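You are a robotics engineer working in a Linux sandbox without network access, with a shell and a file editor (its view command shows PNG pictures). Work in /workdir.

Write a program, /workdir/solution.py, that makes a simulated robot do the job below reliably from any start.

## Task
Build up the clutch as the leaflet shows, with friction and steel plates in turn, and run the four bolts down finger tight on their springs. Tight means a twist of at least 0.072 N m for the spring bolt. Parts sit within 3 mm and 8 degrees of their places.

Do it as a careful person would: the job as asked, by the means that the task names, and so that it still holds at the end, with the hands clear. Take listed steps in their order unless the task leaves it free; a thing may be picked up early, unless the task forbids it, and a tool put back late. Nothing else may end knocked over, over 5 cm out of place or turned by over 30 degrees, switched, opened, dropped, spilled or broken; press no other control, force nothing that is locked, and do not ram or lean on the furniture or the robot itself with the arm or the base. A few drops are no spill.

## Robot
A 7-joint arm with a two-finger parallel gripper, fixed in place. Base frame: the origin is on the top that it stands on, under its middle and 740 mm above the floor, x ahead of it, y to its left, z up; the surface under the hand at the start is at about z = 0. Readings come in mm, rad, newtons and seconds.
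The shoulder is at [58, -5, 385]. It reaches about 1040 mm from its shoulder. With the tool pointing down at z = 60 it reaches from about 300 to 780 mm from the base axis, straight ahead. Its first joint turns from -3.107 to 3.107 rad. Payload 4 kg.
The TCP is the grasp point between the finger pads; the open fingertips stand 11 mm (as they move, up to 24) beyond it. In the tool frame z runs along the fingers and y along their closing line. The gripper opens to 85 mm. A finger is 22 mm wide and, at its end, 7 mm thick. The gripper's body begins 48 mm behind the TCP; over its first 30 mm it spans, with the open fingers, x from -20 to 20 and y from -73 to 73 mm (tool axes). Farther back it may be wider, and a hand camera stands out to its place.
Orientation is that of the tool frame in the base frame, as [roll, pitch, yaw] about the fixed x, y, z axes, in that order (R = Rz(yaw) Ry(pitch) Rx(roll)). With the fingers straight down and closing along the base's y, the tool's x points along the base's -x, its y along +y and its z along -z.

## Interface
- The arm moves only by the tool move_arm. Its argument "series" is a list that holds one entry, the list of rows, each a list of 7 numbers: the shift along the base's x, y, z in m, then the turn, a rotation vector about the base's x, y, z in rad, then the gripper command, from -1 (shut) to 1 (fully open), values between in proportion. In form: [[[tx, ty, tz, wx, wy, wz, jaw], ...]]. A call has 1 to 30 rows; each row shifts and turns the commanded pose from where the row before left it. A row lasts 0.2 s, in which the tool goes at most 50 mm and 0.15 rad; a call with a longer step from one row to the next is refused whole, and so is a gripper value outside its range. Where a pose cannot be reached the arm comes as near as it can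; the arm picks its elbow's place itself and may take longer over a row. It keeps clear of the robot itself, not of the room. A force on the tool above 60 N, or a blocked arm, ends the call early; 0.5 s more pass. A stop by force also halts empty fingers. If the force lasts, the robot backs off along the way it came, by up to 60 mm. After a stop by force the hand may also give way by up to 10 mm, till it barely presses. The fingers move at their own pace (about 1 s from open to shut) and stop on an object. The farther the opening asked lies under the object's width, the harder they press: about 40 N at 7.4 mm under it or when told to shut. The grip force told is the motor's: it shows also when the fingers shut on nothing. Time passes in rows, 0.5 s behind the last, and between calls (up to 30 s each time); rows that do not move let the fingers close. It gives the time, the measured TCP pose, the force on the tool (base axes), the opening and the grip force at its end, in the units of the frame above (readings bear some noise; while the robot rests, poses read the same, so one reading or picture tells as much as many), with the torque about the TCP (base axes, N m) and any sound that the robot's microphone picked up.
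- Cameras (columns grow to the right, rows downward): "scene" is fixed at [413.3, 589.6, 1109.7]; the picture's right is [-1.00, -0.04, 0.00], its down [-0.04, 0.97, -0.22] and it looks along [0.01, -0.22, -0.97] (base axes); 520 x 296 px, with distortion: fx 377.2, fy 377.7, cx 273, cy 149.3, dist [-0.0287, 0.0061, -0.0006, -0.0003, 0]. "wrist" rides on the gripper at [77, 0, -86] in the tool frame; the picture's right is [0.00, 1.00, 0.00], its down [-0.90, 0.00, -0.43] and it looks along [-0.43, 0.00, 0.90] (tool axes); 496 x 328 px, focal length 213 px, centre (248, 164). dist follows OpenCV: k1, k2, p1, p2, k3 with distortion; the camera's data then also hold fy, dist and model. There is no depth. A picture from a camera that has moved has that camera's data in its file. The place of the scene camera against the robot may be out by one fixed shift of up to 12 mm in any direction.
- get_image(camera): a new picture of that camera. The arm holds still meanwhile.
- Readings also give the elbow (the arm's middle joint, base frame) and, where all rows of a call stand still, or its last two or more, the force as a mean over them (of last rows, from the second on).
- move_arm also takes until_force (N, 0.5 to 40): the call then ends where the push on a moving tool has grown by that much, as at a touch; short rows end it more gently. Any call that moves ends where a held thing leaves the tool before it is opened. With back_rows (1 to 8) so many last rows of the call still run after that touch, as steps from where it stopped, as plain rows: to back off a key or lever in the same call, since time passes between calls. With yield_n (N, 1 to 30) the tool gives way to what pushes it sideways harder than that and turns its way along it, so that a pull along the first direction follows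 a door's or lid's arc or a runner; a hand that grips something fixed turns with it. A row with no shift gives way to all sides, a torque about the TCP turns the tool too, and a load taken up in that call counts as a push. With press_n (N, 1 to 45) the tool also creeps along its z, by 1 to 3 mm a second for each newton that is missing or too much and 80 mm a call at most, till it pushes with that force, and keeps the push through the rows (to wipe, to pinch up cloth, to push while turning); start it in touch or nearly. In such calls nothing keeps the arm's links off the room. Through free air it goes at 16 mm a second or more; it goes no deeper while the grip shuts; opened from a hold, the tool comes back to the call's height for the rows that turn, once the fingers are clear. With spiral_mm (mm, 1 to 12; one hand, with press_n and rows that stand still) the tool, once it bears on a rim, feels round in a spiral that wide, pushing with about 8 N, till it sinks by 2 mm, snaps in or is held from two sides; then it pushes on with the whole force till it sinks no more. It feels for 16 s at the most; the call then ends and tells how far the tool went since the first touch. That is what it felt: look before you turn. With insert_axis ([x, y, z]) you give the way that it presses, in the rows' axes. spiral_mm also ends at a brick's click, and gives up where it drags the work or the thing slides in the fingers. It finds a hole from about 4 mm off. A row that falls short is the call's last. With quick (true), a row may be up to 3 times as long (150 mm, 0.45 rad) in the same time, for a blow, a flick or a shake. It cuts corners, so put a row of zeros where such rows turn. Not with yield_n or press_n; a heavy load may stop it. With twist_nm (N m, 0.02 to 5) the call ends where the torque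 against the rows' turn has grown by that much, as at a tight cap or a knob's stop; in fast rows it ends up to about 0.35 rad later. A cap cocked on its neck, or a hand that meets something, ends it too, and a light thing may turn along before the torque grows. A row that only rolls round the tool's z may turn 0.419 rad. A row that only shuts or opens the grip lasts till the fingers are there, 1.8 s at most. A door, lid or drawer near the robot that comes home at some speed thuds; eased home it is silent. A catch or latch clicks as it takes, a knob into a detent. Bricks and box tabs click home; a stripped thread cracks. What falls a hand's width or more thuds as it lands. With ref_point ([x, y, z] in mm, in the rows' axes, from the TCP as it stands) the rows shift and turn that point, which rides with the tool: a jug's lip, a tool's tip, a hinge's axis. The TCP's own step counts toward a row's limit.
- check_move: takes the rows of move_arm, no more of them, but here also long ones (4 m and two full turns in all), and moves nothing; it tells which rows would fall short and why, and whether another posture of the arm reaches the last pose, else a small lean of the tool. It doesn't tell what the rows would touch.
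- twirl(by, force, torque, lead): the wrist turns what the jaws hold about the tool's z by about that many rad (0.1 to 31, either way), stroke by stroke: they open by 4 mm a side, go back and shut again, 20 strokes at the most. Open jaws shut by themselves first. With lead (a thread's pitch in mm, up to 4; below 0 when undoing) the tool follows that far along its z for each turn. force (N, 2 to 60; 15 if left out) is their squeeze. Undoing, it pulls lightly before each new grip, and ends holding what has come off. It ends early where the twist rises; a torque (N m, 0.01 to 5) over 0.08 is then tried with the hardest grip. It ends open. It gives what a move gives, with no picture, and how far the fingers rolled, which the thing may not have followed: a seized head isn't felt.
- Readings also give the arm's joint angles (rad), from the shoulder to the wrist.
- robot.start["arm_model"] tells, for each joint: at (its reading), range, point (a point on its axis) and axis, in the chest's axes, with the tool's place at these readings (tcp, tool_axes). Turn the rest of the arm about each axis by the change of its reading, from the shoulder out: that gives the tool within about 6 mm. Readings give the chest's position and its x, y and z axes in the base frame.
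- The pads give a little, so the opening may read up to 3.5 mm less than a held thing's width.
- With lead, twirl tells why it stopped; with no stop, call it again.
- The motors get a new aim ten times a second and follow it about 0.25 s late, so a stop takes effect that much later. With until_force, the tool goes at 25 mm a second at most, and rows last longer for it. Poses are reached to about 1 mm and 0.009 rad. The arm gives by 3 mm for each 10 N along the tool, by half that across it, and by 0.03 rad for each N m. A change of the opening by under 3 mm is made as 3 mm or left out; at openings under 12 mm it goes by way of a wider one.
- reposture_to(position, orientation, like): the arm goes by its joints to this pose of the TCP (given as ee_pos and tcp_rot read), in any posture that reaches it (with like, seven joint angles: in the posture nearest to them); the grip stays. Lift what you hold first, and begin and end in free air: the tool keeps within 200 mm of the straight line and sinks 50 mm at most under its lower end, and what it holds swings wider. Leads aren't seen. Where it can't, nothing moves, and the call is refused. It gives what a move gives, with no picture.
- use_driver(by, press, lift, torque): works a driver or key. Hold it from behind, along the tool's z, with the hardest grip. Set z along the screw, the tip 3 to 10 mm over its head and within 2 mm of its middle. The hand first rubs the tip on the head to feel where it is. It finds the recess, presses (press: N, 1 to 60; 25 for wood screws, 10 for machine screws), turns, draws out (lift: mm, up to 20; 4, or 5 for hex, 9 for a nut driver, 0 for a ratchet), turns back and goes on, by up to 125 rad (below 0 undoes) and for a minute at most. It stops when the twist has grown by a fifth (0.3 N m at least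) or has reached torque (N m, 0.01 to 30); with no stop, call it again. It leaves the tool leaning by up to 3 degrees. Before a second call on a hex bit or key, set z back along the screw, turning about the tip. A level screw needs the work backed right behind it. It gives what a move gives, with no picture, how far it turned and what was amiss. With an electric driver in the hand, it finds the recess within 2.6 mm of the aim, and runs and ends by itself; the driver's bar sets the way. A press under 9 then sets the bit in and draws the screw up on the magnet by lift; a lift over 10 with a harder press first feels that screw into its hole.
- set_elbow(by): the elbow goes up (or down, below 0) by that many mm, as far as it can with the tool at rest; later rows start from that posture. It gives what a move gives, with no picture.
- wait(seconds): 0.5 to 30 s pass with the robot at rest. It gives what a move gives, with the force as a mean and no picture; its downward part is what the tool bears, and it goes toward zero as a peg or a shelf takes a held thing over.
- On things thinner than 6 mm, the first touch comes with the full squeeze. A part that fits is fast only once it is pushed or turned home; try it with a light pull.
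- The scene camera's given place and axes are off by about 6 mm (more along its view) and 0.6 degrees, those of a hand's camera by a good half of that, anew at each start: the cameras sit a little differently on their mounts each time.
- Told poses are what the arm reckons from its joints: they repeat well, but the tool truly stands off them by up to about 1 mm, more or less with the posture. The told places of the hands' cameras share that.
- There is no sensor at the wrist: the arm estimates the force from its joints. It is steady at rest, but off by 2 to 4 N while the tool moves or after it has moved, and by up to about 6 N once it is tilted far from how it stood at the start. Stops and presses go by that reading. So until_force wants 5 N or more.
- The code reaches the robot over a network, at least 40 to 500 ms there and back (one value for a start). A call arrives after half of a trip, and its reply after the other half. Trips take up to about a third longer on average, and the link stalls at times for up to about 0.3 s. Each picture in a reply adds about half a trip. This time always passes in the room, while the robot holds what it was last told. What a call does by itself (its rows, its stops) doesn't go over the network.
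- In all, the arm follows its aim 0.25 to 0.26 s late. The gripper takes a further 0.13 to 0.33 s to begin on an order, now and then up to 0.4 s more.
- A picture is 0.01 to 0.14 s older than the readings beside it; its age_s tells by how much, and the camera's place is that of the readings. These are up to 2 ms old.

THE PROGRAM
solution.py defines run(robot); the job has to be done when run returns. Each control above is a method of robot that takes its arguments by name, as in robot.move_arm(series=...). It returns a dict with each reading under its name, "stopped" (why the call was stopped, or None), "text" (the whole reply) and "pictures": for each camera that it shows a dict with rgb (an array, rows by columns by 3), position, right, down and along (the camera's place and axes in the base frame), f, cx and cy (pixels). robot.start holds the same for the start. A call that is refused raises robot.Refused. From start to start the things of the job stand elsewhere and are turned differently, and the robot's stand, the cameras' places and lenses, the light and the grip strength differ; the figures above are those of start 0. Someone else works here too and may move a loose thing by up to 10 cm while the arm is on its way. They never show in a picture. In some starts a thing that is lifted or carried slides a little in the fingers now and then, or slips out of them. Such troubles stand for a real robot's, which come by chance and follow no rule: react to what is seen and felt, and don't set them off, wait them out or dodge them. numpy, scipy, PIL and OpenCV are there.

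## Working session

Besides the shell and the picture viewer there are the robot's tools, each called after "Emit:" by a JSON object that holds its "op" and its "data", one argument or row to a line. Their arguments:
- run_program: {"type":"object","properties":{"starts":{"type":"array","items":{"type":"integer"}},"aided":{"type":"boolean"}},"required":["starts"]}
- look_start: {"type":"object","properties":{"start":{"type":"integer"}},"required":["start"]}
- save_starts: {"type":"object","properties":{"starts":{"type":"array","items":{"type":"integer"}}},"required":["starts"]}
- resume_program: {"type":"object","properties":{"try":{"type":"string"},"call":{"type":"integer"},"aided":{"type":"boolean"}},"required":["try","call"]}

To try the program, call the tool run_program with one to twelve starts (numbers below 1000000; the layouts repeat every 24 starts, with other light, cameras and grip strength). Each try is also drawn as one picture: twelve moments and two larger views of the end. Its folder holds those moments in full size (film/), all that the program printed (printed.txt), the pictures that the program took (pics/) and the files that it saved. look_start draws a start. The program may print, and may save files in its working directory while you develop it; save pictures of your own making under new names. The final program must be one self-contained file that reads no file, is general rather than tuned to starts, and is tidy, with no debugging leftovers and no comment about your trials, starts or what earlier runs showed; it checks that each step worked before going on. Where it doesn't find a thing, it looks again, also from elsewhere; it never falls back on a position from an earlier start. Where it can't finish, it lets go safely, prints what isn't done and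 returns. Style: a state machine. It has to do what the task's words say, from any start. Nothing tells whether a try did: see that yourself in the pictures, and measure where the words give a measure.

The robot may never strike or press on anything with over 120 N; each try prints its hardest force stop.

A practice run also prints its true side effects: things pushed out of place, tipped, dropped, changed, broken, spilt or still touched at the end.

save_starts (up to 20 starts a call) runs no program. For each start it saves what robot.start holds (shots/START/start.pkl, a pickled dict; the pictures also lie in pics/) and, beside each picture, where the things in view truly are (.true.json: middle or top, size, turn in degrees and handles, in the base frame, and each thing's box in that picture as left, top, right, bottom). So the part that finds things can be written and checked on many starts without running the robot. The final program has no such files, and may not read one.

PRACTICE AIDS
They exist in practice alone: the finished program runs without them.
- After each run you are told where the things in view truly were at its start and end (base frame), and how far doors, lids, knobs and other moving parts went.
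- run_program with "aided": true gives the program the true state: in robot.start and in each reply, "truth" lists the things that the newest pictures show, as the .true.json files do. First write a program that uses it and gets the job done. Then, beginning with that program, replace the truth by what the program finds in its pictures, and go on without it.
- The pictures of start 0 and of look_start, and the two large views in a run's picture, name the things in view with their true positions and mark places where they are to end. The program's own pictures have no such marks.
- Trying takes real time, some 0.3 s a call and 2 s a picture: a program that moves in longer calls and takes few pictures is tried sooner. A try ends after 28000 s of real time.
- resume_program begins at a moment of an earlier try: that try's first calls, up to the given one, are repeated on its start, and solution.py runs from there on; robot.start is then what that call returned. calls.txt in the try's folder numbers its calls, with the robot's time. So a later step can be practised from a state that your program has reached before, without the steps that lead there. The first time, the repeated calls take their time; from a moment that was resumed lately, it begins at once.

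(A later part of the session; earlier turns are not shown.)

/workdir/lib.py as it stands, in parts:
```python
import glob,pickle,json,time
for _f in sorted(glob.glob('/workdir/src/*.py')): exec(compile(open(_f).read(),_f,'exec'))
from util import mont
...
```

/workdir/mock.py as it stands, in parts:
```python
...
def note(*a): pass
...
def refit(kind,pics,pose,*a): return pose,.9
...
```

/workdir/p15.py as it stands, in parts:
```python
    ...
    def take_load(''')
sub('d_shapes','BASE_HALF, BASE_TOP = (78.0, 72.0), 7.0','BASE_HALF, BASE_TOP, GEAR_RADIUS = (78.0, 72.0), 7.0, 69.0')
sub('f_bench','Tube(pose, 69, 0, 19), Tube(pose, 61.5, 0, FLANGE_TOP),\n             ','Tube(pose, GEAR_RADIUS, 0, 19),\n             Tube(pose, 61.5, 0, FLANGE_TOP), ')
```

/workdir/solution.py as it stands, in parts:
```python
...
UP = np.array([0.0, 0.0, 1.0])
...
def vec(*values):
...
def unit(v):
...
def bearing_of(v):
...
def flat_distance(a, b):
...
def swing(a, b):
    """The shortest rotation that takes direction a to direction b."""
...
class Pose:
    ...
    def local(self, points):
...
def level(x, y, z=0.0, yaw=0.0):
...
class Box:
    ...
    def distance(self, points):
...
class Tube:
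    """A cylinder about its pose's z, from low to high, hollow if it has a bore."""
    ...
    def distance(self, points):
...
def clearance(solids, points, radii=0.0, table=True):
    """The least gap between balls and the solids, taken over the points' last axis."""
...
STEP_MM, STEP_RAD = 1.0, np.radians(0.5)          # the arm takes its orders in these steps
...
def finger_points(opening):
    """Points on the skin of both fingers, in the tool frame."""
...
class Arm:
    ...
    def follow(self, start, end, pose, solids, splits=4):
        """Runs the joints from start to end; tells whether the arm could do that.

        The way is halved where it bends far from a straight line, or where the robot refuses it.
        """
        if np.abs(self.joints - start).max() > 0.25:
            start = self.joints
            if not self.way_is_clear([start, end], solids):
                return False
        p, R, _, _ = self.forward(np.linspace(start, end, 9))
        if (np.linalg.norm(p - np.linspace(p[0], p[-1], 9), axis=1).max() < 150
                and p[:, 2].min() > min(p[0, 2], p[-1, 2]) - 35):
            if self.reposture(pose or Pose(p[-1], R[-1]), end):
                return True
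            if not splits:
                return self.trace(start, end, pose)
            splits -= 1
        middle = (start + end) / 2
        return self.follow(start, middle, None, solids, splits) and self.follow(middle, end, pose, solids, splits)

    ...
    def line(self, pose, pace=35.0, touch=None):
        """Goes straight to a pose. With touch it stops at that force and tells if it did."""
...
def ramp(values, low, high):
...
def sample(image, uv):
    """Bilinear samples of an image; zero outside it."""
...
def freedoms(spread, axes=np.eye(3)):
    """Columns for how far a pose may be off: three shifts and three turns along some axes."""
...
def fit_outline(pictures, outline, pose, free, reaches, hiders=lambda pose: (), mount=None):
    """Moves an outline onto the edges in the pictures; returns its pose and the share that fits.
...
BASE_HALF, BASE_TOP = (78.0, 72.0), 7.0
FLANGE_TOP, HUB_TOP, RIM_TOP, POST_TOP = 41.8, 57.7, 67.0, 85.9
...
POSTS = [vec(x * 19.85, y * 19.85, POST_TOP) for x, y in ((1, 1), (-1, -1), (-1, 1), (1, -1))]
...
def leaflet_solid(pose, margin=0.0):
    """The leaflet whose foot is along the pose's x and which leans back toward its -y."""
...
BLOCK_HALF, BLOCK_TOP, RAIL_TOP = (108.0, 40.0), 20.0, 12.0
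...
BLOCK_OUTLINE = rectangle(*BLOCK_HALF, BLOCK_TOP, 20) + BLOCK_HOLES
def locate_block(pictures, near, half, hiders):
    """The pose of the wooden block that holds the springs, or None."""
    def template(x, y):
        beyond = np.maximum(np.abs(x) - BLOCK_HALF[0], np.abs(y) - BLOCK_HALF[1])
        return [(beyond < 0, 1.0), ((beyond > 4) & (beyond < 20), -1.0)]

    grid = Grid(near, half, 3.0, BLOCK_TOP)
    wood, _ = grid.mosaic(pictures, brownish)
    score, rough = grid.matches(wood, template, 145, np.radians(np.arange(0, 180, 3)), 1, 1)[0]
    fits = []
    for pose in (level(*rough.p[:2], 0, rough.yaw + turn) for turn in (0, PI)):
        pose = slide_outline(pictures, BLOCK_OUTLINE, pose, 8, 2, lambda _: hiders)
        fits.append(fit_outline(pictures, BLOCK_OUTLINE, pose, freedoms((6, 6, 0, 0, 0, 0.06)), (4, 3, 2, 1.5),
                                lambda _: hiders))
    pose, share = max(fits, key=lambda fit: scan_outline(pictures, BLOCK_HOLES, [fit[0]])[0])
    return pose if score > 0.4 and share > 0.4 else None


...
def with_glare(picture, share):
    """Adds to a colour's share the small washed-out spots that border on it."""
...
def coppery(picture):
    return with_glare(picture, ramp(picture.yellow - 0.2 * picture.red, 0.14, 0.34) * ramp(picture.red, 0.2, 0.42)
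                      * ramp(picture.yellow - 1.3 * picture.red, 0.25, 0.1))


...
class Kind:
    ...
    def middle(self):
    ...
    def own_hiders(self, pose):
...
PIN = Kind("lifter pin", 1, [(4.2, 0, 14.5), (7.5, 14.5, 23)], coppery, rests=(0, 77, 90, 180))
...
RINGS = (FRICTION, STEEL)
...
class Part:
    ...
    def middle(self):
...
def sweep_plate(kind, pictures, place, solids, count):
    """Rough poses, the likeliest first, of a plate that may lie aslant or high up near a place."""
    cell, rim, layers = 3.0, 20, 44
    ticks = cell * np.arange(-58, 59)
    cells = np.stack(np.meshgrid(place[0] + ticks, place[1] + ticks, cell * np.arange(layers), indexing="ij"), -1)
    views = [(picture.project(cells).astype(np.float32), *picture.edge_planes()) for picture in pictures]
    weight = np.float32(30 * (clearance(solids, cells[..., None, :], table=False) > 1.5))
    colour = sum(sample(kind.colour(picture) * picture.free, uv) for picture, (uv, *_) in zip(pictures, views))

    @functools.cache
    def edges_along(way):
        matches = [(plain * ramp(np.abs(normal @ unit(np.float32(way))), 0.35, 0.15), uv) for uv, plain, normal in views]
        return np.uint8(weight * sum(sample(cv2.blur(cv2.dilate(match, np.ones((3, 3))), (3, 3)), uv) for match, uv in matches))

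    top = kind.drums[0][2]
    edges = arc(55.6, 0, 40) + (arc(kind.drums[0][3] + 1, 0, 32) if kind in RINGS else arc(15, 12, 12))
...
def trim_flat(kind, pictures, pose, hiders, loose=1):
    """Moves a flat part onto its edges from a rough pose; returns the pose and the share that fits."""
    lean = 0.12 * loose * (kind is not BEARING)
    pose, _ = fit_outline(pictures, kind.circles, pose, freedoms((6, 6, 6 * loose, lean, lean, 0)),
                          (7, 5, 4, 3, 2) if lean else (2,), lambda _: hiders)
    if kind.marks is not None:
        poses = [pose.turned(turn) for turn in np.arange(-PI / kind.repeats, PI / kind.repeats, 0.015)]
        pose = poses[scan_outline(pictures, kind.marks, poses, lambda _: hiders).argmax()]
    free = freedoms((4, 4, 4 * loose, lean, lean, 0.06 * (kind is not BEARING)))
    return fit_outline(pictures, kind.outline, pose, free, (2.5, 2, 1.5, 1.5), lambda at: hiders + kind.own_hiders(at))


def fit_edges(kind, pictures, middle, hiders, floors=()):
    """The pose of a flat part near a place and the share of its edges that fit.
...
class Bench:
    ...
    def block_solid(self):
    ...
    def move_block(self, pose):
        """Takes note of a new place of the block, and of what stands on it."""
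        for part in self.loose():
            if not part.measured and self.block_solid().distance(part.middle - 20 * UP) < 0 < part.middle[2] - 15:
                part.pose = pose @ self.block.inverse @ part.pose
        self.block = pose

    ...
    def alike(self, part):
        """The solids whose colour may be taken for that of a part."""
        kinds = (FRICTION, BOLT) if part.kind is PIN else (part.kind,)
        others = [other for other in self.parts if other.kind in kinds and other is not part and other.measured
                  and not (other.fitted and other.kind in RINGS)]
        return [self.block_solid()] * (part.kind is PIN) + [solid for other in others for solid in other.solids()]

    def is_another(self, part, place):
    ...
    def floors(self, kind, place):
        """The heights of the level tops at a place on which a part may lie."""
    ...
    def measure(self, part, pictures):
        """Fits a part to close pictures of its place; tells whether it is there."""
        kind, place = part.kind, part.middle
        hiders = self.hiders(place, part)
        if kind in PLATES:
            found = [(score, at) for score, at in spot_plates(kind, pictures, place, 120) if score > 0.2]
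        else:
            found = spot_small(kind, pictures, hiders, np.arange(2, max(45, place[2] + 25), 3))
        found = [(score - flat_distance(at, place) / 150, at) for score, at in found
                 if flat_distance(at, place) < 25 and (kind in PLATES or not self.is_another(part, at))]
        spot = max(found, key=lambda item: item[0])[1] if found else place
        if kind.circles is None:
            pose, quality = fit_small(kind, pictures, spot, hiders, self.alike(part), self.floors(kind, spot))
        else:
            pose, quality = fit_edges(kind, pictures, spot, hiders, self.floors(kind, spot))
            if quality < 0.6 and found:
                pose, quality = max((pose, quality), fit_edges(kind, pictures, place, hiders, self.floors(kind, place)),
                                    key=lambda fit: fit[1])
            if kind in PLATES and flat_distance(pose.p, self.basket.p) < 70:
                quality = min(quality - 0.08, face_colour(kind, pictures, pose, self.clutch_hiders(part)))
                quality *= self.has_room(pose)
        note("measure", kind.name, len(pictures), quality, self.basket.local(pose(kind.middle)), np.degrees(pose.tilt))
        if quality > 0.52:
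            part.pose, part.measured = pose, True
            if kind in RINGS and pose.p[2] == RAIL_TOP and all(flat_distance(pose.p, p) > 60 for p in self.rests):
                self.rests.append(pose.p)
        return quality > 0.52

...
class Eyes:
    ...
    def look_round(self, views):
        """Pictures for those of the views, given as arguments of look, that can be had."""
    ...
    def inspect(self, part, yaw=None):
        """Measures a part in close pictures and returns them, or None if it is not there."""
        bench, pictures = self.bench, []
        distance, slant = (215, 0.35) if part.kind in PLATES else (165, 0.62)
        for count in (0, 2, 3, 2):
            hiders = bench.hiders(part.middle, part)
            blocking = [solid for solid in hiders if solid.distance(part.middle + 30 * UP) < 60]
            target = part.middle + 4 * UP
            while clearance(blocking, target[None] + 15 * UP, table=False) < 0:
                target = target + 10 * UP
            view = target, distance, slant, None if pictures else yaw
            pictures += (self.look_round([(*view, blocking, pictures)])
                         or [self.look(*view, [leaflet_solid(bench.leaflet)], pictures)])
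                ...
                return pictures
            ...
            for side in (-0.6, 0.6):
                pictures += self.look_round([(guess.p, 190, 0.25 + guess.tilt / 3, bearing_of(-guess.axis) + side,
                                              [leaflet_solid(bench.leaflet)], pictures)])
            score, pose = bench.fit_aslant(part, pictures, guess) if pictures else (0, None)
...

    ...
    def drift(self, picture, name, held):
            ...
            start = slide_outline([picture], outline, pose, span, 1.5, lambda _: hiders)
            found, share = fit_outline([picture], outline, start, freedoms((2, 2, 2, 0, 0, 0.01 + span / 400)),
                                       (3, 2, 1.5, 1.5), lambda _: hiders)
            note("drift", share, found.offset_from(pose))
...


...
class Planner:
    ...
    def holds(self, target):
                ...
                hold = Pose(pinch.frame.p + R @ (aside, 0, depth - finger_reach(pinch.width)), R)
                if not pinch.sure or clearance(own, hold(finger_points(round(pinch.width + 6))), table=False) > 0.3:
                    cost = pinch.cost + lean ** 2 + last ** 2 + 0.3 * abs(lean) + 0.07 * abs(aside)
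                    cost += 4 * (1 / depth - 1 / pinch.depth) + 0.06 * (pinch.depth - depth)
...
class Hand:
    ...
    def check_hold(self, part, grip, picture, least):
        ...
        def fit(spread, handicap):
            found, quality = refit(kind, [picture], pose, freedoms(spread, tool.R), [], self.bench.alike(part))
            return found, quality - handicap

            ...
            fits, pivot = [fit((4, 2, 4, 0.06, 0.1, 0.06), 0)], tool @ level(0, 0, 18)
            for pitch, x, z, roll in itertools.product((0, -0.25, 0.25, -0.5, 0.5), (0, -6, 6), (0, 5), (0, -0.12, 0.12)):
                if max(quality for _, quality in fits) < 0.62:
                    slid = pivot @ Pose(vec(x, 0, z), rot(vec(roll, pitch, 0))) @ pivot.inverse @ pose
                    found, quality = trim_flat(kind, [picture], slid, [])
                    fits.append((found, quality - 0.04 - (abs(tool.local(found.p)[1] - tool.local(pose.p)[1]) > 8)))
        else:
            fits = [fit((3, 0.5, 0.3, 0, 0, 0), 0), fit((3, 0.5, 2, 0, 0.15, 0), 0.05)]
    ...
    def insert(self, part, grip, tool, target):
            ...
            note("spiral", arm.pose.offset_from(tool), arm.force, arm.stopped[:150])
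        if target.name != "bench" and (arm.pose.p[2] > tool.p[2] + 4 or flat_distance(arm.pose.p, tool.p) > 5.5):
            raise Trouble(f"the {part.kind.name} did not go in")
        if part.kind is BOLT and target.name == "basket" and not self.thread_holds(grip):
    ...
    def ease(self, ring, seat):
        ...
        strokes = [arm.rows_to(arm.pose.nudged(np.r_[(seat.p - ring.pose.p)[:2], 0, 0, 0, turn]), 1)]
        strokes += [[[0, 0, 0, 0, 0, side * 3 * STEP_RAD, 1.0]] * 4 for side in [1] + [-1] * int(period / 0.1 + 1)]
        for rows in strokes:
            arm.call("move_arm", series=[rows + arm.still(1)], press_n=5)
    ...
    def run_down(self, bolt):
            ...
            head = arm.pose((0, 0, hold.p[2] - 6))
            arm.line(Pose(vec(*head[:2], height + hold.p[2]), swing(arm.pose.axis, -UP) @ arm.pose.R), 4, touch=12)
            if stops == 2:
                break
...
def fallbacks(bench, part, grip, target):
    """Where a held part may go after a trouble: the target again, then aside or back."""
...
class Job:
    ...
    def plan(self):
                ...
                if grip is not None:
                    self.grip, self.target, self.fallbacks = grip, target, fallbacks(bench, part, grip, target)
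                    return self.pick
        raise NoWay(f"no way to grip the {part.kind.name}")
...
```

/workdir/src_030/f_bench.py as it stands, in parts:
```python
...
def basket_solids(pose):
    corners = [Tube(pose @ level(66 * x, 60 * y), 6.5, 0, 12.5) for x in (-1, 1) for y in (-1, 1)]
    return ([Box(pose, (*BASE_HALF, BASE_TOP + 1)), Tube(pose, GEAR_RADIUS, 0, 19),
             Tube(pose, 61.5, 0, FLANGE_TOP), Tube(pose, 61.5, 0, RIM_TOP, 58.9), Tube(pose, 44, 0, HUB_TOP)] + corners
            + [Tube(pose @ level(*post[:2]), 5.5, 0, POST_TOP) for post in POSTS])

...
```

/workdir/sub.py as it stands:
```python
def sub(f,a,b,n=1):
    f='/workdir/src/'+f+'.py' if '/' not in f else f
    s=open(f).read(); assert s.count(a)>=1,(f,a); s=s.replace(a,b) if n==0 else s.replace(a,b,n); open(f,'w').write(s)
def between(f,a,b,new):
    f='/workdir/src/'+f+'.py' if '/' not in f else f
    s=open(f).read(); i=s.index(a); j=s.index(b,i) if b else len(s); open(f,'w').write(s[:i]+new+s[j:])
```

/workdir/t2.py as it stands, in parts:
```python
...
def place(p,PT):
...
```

```bash
cd /workdir && cat > p16.py <<'EOF'
from sub import *
sub('b_arm','''        return self.follow(start, middle, None, solids, splits) and self.follow(middle, end, pose, solids, splits)''',
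'''        return (self.follow(start, middle, None, solids, splits)
                and self.follow(middle, end, pose, solids, splits))''')
sub('d_shapes','''        fits.append(fit_outline(pictures, BLOCK_OUTLINE, pose, freedoms((6, 6, 0, 0, 0, 0.06)), (4, 3, 2, 1.5),
                                lambda _: hiders))''','''        fits.append(fit_outline(pictures, BLOCK_OUTLINE, pose, freedoms((6, 6, 0, 0, 0, 0.06)),
                                (4, 3, 2, 1.5), lambda _: hiders))''')
sub('e_parts','''    return with_glare(picture, ramp(picture.yellow - 0.2 * picture.red, 0.14, 0.34) * ramp(picture.red, 0.2, 0.42)
                      * ramp(picture.yellow - 1.3 * picture.red, 0.25, 0.1))''','''    share = ramp(picture.yellow - 0.2 * picture.red, 0.14, 0.34) * ramp(picture.red, 0.2, 0.42)
    return with_glare(picture, share * ramp(picture.yellow - 1.3 * picture.red, 0.25, 0.1))''')
sub('e_parts','''    cells = np.stack(np.meshgrid(place[0] + ticks, place[1] + ticks, cell * np.arange(layers), indexing="ij"), -1)''',
'''    heights = cell * np.arange(layers)
    cells = np.stack(np.meshgrid(place[0] + ticks, place[1] + ticks, heights, indexing="ij"), -1)''')
sub('e_parts','''    colour = sum(sample(kind.colour(picture) * picture.free, uv) for picture, (uv, *_) in zip(pictures, views))''',
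'''    colour = sum(sample(kind.colour(picture) * picture.free, view[0])
                 for picture, view in zip(pictures, views))''')
sub('e_parts','''        matches = [(plain * ramp(np.abs(normal @ unit(np.float32(way))), 0.35, 0.15), uv) for uv, plain, normal in views]
        return np.uint8(weight * sum(sample(cv2.blur(cv2.dilate(match, np.ones((3, 3))), (3, 3)), uv) for match, uv in matches))''',
'''        total = 0
        for uv, plain, normal in views:
            match = plain * ramp(np.abs(normal @ unit(np.float32(way))), 0.35, 0.15)
            total = total + sample(cv2.blur(cv2.dilate(match, np.ones((3, 3))), (3, 3)), uv)
        return np.uint8(weight * total)''')
sub('e_parts','''    return fit_outline(pictures, kind.outline, pose, free, (2.5, 2, 1.5, 1.5), lambda at: hiders + kind.own_hiders(at))''',
'''    return fit_outline(pictures, kind.outline, pose, free, (2.5, 2, 1.5, 1.5),
                       lambda at: hiders + kind.own_hiders(at))''')
sub('f_bench','''    return ([Box(pose, (*BASE_HALF, BASE_TOP + 1)), Tube(pose, GEAR_RADIUS, 0, 19),
             Tube(pose, 61.5, 0, FLANGE_TOP), Tube(pose, 61.5, 0, RIM_TOP, 58.9), Tube(pose, 44, 0, HUB_TOP)] + corners
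            + [Tube(pose @ level(*post[:2]), 5.5, 0, POST_TOP) for post in POSTS])''',
'''    posts = [Tube(pose @ level(*post[:2]), 5.5, 0, POST_TOP) for post in POSTS]
    return [Box(pose, (*BASE_HALF, BASE_TOP + 1)), Tube(pose, GEAR_RADIUS, 0, 19),
            Tube(pose, 61.5, 0, FLANGE_TOP), Tube(pose, 61.5, 0, RIM_TOP, 58.9),
            Tube(pose, 44, 0, HUB_TOP)] + corners + posts''')
sub('f_bench','''            if not part.measured and self.block_solid().distance(part.middle - 20 * UP) < 0 < part.middle[2] - 15:
''','''            on_block = self.block_solid().distance(part.middle - 20 * UP) < 0 and part.middle[2] > 15
            if on_block and not part.measured:
''')
sub('f_bench','''        others = [other for other in self.parts if other.kind in kinds and other is not part and other.measured
                  and not (other.fitted and other.kind in RINGS)]
        return [self.block_solid()] * (part.kind is PIN) + [solid for other in others for solid in other.solids()]''',
'''        others = [other for other in self.parts if other.kind in kinds and other is not part
                  and other.measured and not (other.fitted and other.kind in RINGS)]
        solids = [solid for other in others for solid in other.solids()]
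        return [self.block_solid()] * (part.kind is PIN) + solids''')
sub('f_bench','''                pose, quality = max((pose, quality), fit_edges(kind, pictures, place, hiders, self.floors(kind, place)),
                                    key=lambda fit: fit[1])''','''                unmoved = fit_edges(kind, pictures, place, hiders, self.floors(kind, place))
                pose, quality = max((pose, quality), unmoved, key=lambda fit: fit[1])''')
sub('f_bench','''            if kind in RINGS and pose.p[2] == RAIL_TOP and all(flat_distance(pose.p, p) > 60 for p in self.rests):
''','''            on_rails = kind in RINGS and pose.p[2] == RAIL_TOP
            if on_rails and all(flat_distance(pose.p, rest) > 60 for rest in self.rests):
''')
sub('g_eyes','''                pictures += self.look_round([(guess.p, 190, 0.25 + guess.tilt / 3, bearing_of(-guess.axis) + side,
                                              [leaflet_solid(bench.leaflet)], pictures)])''',
'''                view = guess.p, 190, 0.25 + guess.tilt / 3, bearing_of(-guess.axis) + side
                pictures += self.look_round([(*view, [leaflet_solid(bench.leaflet)], pictures)])''')
sub('g_eyes','''            found, share = fit_outline([picture], outline, start, freedoms((2, 2, 2, 0, 0, 0.01 + span / 400)),
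                                       (3, 2, 1.5, 1.5), lambda _: hiders)''','''            free = freedoms((2, 2, 2, 0, 0, 0.01 + span / 400))
            found, share = fit_outline([picture], outline, start, free, (3, 2, 1.5, 1.5), lambda _: hiders)''')
sub('h_plan','''                if not pinch.sure or clearance(own, hold(finger_points(round(pinch.width + 6))), table=False) > 0.3:
''','''                fingers = finger_points(round(pinch.width + 6))
                if not pinch.sure or clearance(own, hold(fingers), table=False) > 0.3:
''')
sub('i_hand','''            found, quality = refit(kind, [picture], pose, freedoms(spread, tool.R), [], self.bench.alike(part))
''','''            free = freedoms(spread, tool.R)
            found, quality = refit(kind, [picture], pose, free, [], self.bench.alike(part))
''')
sub('i_hand','''            for pitch, x, z, roll in itertools.product((0, -0.25, 0.25, -0.5, 0.5), (0, -6, 6), (0, 5), (0, -0.12, 0.12)):
''','''            slides = itertools.product((0, -0.25, 0.25, -0.5, 0.5), (0, -6, 6), (0, 5), (0, -0.12, 0.12))
            for pitch, x, z, roll in slides:
''')
sub('i_hand','''                    fits.append((found, quality - 0.04 - (abs(tool.local(found.p)[1] - tool.local(pose.p)[1]) > 8)))
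''','''                    off_pads = abs(tool.local(found.p)[1] - tool.local(pose.p)[1]) > 8
                    fits.append((found, quality - 0.04 - off_pads))
''')
sub('i_hand','''        if target.name != "bench" and (arm.pose.p[2] > tool.p[2] + 4 or flat_distance(arm.pose.p, tool.p) > 5.5):
''','''        missed = arm.pose.p[2] > tool.p[2] + 4 or flat_distance(arm.pose.p, tool.p) > 5.5
        if missed and target.name != "bench":
''')
sub('i_hand','''        strokes += [[[0, 0, 0, 0, 0, side * 3 * STEP_RAD, 1.0]] * 4 for side in [1] + [-1] * int(period / 0.1 + 1)]
''','''        sides = [1] + [-1] * int(period / 0.1 + 1)
        strokes += [[[0, 0, 0, 0, 0, side * 3 * STEP_RAD, 1.0]] * 4 for side in sides]
''')
sub('i_hand','''            arm.line(Pose(vec(*head[:2], height + hold.p[2]), swing(arm.pose.axis, -UP) @ arm.pose.R), 4, touch=12)
''','''            upright = Pose(vec(*head[:2], height + hold.p[2]), swing(arm.pose.axis, -UP) @ arm.pose.R)
            arm.line(upright, 4, touch=12)
''')
sub('j_job','''                    self.grip, self.target, self.fallbacks = grip, target, fallbacks(bench, part, grip, target)
''','''                    self.grip, self.target = grip, target
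                    self.fallbacks = fallbacks(bench, part, grip, target)
''')
EOF
python p16.py && cat > build.py <<'EOF'
import sys,glob,re
src=''.join(open(f).read() for f in sorted(glob.glob('/workdir/src/*.py')))
if len(sys.argv)==1: src=re.sub(r'(?m)^\s*note\(.*\)\n','',src)
for extra in sys.argv[1:]: src+='\n'+open(extra).read()
open('/workdir/solution.py','w').write(src.rstrip()+'\n'); compile(src,'s','exec')
EOF
python build.py && grep -n "note\b\|note(" solution.py; awk 'length>110' solution.py; wc solution.py; cat mock.py | head -20; cat > undefined.py <<'EOF'
import ast,builtins,symtable,collections
src=open('/workdir/solution.py').read()
top=symtable.symtable(src,'s','exec'); names={s.get_name() for s in top.get_symbols() if s.is_assigned() or s.is_imported() or s.is_namespace()}
def walk(t):
    for s in t.get_symbols():
        if s.is_global() and s.is_referenced() and s.get_name() not in names and not hasattr(builtins,s.get_name()): print('undefined',t.get_name(),s.get_name())
        if t.get_type()=='function' or str(t.get_type()).endswith('FUNCTION'):
            if s.is_local() and not s.is_referenced() and not s.get_name().startswith(('_','.')):
                def used(c): return any((x.get_name()==s.get_name() and x.is_free()) for x in c.get_symbols()) or any(used(k) for k in c.get_children())
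                if not any(used(c) for c in t.get_children()): print('unused local',t.get_name(),s.get_name())
    for c in t.get_children(): walk(c)
walk(top)
tree=ast.parse(src); cnt=collections.Counter()
for n in ast.walk(tree):
    if isinstance(n,ast.Name) and isinstance(n.ctx,ast.Load): cnt[n.id]+=1
    if isinstance(n,ast.Attribute) and isinstance(n.ctx,ast.Load): cnt[n.attr]+=1
for n in names:
    if not cnt[n]: print('unused global',n)
for n in ast.walk(tree):
    if isinstance(n,ast.FunctionDef) and not cnt[n.name] and not n.name.startswith('__'): print('unused def',n.name)
    if isinstance(n,ast.Attribute) and isinstance(n.ctx,ast.Store) and not cnt[n.attr]: print('unused attr',n.attr)
EOF
python undefined.py
```

```text
1462:        """Takes note of a new place of the block, and of what stands on it."""
  2614  15364 126852 solution.py
# kinematic mock of the robot: tests the flow of the states and the planner on the parts seen at a start
import sys
exec(open('lib.py').read())
VERB=len(sys.argv)>3
def note(*a): pass
class Fake:
    class Refused(Exception): pass
    def __init__(s,st): s.start=st; s.r={k:v for k,v in st.items() if k!='pictures'}; s.r['stopped']=None; s.w=0; s.n=0
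    def setpose(s,P,like=None):
        q=s.job.arm.refine(vec(*(like if like is not None else s.r['joint angles'])),P); s.n+=1
        s.r=dict(s.r,ee_pos=P.p.tolist(),tcp_rot=Rotation.from_matrix(P.R).as_euler('xyz').tolist(),stopped=None); s.r['joint angles']=q.tolist(); return s.r
    def reposture_to(s,position,orientation,like): return s.setpose(Pose(vec(*position),Rotation.from_euler('xyz',orientation).as_matrix()),like)
    def move_arm(s,series,**k):
        P=s.job.arm.pose; assert len(series[0])<=30
        for r in series[0]: P=P.nudged(vec(*r[:6])*[1e3,1e3,1e3,1,1,1]); assert np.linalg.norm(r[:3])<.0501 and np.linalg.norm(r[3:6])<.15
        if k.get('until_force')==14: s.r=dict(s.r,stopped='force'); return s.r
        s.setpose(P); w=42.5*(r[6]+1); s.r['grip_width']=w if w>1 else s.job.grip.pinch.width; return s.r
    def check_move(s,**k): return {}
    def twirl(s,**k): s.w+=1; s.r=dict(s.r,stopped='torque asked' if s.w%7 in (6,0) else None,grip_width=20); s.r['fingers rolled']=8; return s.r
run_,s=sys.argv[1],int(sys.argv[2])
unused local pieces turn
unused local finger_points tip
unused local hand_balls root
unused local hand_balls half
unused local hand_gaps tip
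unused local hand_gaps half
unused local repeated self
unused local lambda pose
unused local lambda pose
unused local lambda pose
unused local misses at
unused local locate_basket rough
unused local misses pose
unused local misses error
unused local pieces ends
unused local solids pose
unused local spot_small k
unused local fit_edges height
unused local fit_small hiders
unused local fit_small alike
unused local refit alike
unused local face_colour hiders
unused local face_colour face
unused local loose kinds
unused local fitted kinds
unused local surroundings side
unused local things but
unused local hiders place
unused local clutch_hiders but
unused local alike kinds
unused local candidates rivals
unused local candidates own
unused local candidates limit
unused local floors place
unused local survey radius
unused local survey turn
unused local gaps tips
unused local rises hold
unused local poses z
unused local poses place
unused local parking tilts
unused local parking others
unused local parking floor
unused local parking turns
```

```bash
cd /workdir && cat > unused.py <<'EOF'
import ast
tree=ast.parse(open('/workdir/solution.py').read())
for f in ast.walk(tree):
    if isinstance(f,ast.FunctionDef):
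        st={n.id for n in ast.walk(f) if isinstance(n,ast.Name) and isinstance(n.ctx,ast.Store)}|{a.arg for a in f.args.args}
        ld={n.id for n in ast.walk(f) if isinstance(n,ast.Name) and isinstance(n.ctx,ast.Load)}
        for n in st-ld-{'_','self'}: print(f.name,n)
EOF
python unused.py; python undefined.py | grep -v "unused local"; sed -n 20,60p mock.py; sed -n 1,30p lib.py
```

```text
run_,s=sys.argv[1],int(sys.argv[2])
B,out=close(s,run_); B.take_stock(B.overview)
for kind,c,Q,t in out:
    if B.loose(kind): part=min(B.loose(kind),key=lambda p:flat_distance(p.middle,c)); B.measure(part,Q)
r=Fake(start(s)); job=r.job=Job(r); job.bench.__dict__.update(B.__dict__); B=job.bench
Eyes.snap=lambda self:B.overview[0]; Eyes.drift=lambda *a:NO_SHIFT
def refit(kind,pics,pose,*a): return pose,.9
def measure(self,part,pics): part.measured=True; return True
Bench.measure=measure; Bench.find_on_seat=lambda self,part,p:part.pose; Bench.clutter=lambda self,p,place,f=Bench.clutter:f(self,B.overview,place)
_plan=Job.plan
def plan(self):
    t0=time.time(); n=_plan(self); g=self.grip; print(self.part.kind.name[:3],round(np.degrees(self.part.pose.tilt)),'>',self.target.name[:3],'l%.0f'%np.degrees(lean_of(g.start.R@g.hold.R)),'%.0fs'%(time.time()-t0) if time.time()-t0>3 else '',end='| '); return n
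Job.plan=plan
job.run(job.choose); print('calls',r.n)
import glob,pickle,json,time
for _f in sorted(glob.glob('/workdir/src/*.py')): exec(compile(open(_f).read(),_f,'exec'))
from util import mont
def start(s): return pickle.load(open(f'/workdir/shots/{s}/start.pkl','rb'))
def show(pic,pts=None,sc=2,box=None,mask=False,col=(0,255,0)):
    im=pic.rgb.copy()
    if mask: im[...,0]+=60*(1-pic.free)
    im=cv2.resize(np.clip(im,0,255).astype(np.uint8)[...,::-1],None,fx=sc,fy=sc,interpolation=cv2.INTER_CUBIC)
    if pts is not None:
        uv=(pic.project(pts)+.5)*sc-.5
        for u,v in uv:
            if 0<=u<im.shape[1]-1 and 0<=v<im.shape[0]-1: im[int(round(v)),int(round(u))]=col; im[int(round(v)),int(round(u))+(sc>1)-(u>im.shape[1]-3)]=col
        if box:
            m=np.median(uv,0).astype(int); im=cv2.getRectSubPix(im,(2*box,2*box),(float(m[0]),float(m[1])))
    return im
def lab(im,t): cv2.putText(im,str(t),(3,14),0,.45,(0,255,255),1); return im
def loadlog(d,mount=None,keep=lambda l:True):
    L=pickle.load(open(d+'/log.pkl','rb')); fs=sorted(glob.glob(d+'/pics/*_wrist.png'),key=lambda f:int(f.split('/')[-1].split('_')[0]))[-len(L):]
    cal=[l['basket'] for l in L if 'basket' in l]
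    out=[]
    for l,f in zip(L,fs):
        if not keep(l): continue
        data=dict(l['data'],rgb=cv2.imread(f)[...,::-1].copy())
        m=mount or (Pose(*cal[-1][2:]) if cal else Pose(*l['mount']))
        p=Picture(data,m,Pose(*l['tool']),l['opening'],L[-1]['mat']); p.log=l; p.file=f; out.append(p)
    return out,(Pose(*cal[-1][:2]) if cal else None)
np.set_printoptions(suppress=True,linewidth=200)
def loadcal(run):
    P,b=loadlog(run); C=[p for p in P if p.log['tag'] in ('top','cal')][-8:]
    b,sh,m=calibrate(C,b,NO_SHIFT)
```

```bash
cd /workdir && (python mock.py 014 0 > o0.txt 2>&1 & python mock.py 014 22 > o1.txt 2>&1; wait); tail -3 o0.txt o1.txt; cat o0.txt o1.txt | tail; grep -c "note(" solution.py
```

```text
pre 10 > ben l14 | fri 1 > bas l4 | ste 0 > bas l10 | fri 1 > bas l6 | ste 0 > bas l10 4s| fri 1 > bas l4 | ste 9 > bas l9 | fri 0 > bas l15 | pre 0 > bas l0 | rel 0 > bas l0 | lif 0 > bas l0 | spr 0 > bas l0 | spr 0 > bas l0 | spr 0 > bas l0 | spr 0 > bas l0 | bol 110 > ben l0 | bol 110 > ben l10 | bol 61 > blo l20 4s| bol 0 > bas l0 | bol 110 > ben l0 | bol 110 > ben l10 | bol 61 > blo l20 | bol 0 > bas l0 | bol 110 > ben l0 | bol 61 > blo l20 | bol 0 > bas l0 | bol 110 > ben l20 | bol 61 > blo l20 | bol 0 > bas l0 | The clutch is built up and its four bolts are finger tight.
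calls 590
fri 0 > bas l5 | ste 1 > bas l1 | fri 0 > bas l15 | ste 0 > bas l10 4s| fri 2 > bas l3 | ste 1 > bas l1 | fri 1 > bas l10 | pre 9 > bas l11 | rel 0 > bas l0 | lif 0 > bas l0 | spr 0 > bas l0 | spr 0 > bas l5 | spr 0 > bas l0 | spr 0 > bas l10 | bol 61 > ben l0 | bol 61 > blo l50 4s| bol 0 > bas l0 | bol 110 > ben l0 | bol 110 > ben l10 | bol 61 > blo l20 4s| bol 0 > bas l0 | bol 110 > ben l0 | bol 61 > blo l20 | bol 0 > bas l0 | bol 61 > ben l0 | bol 61 > blo l20 | bol 0 > bas l0 | The clutch is built up and its four bolts are finger tight.
calls 582
0
tail: option used in invalid context -- 3
```

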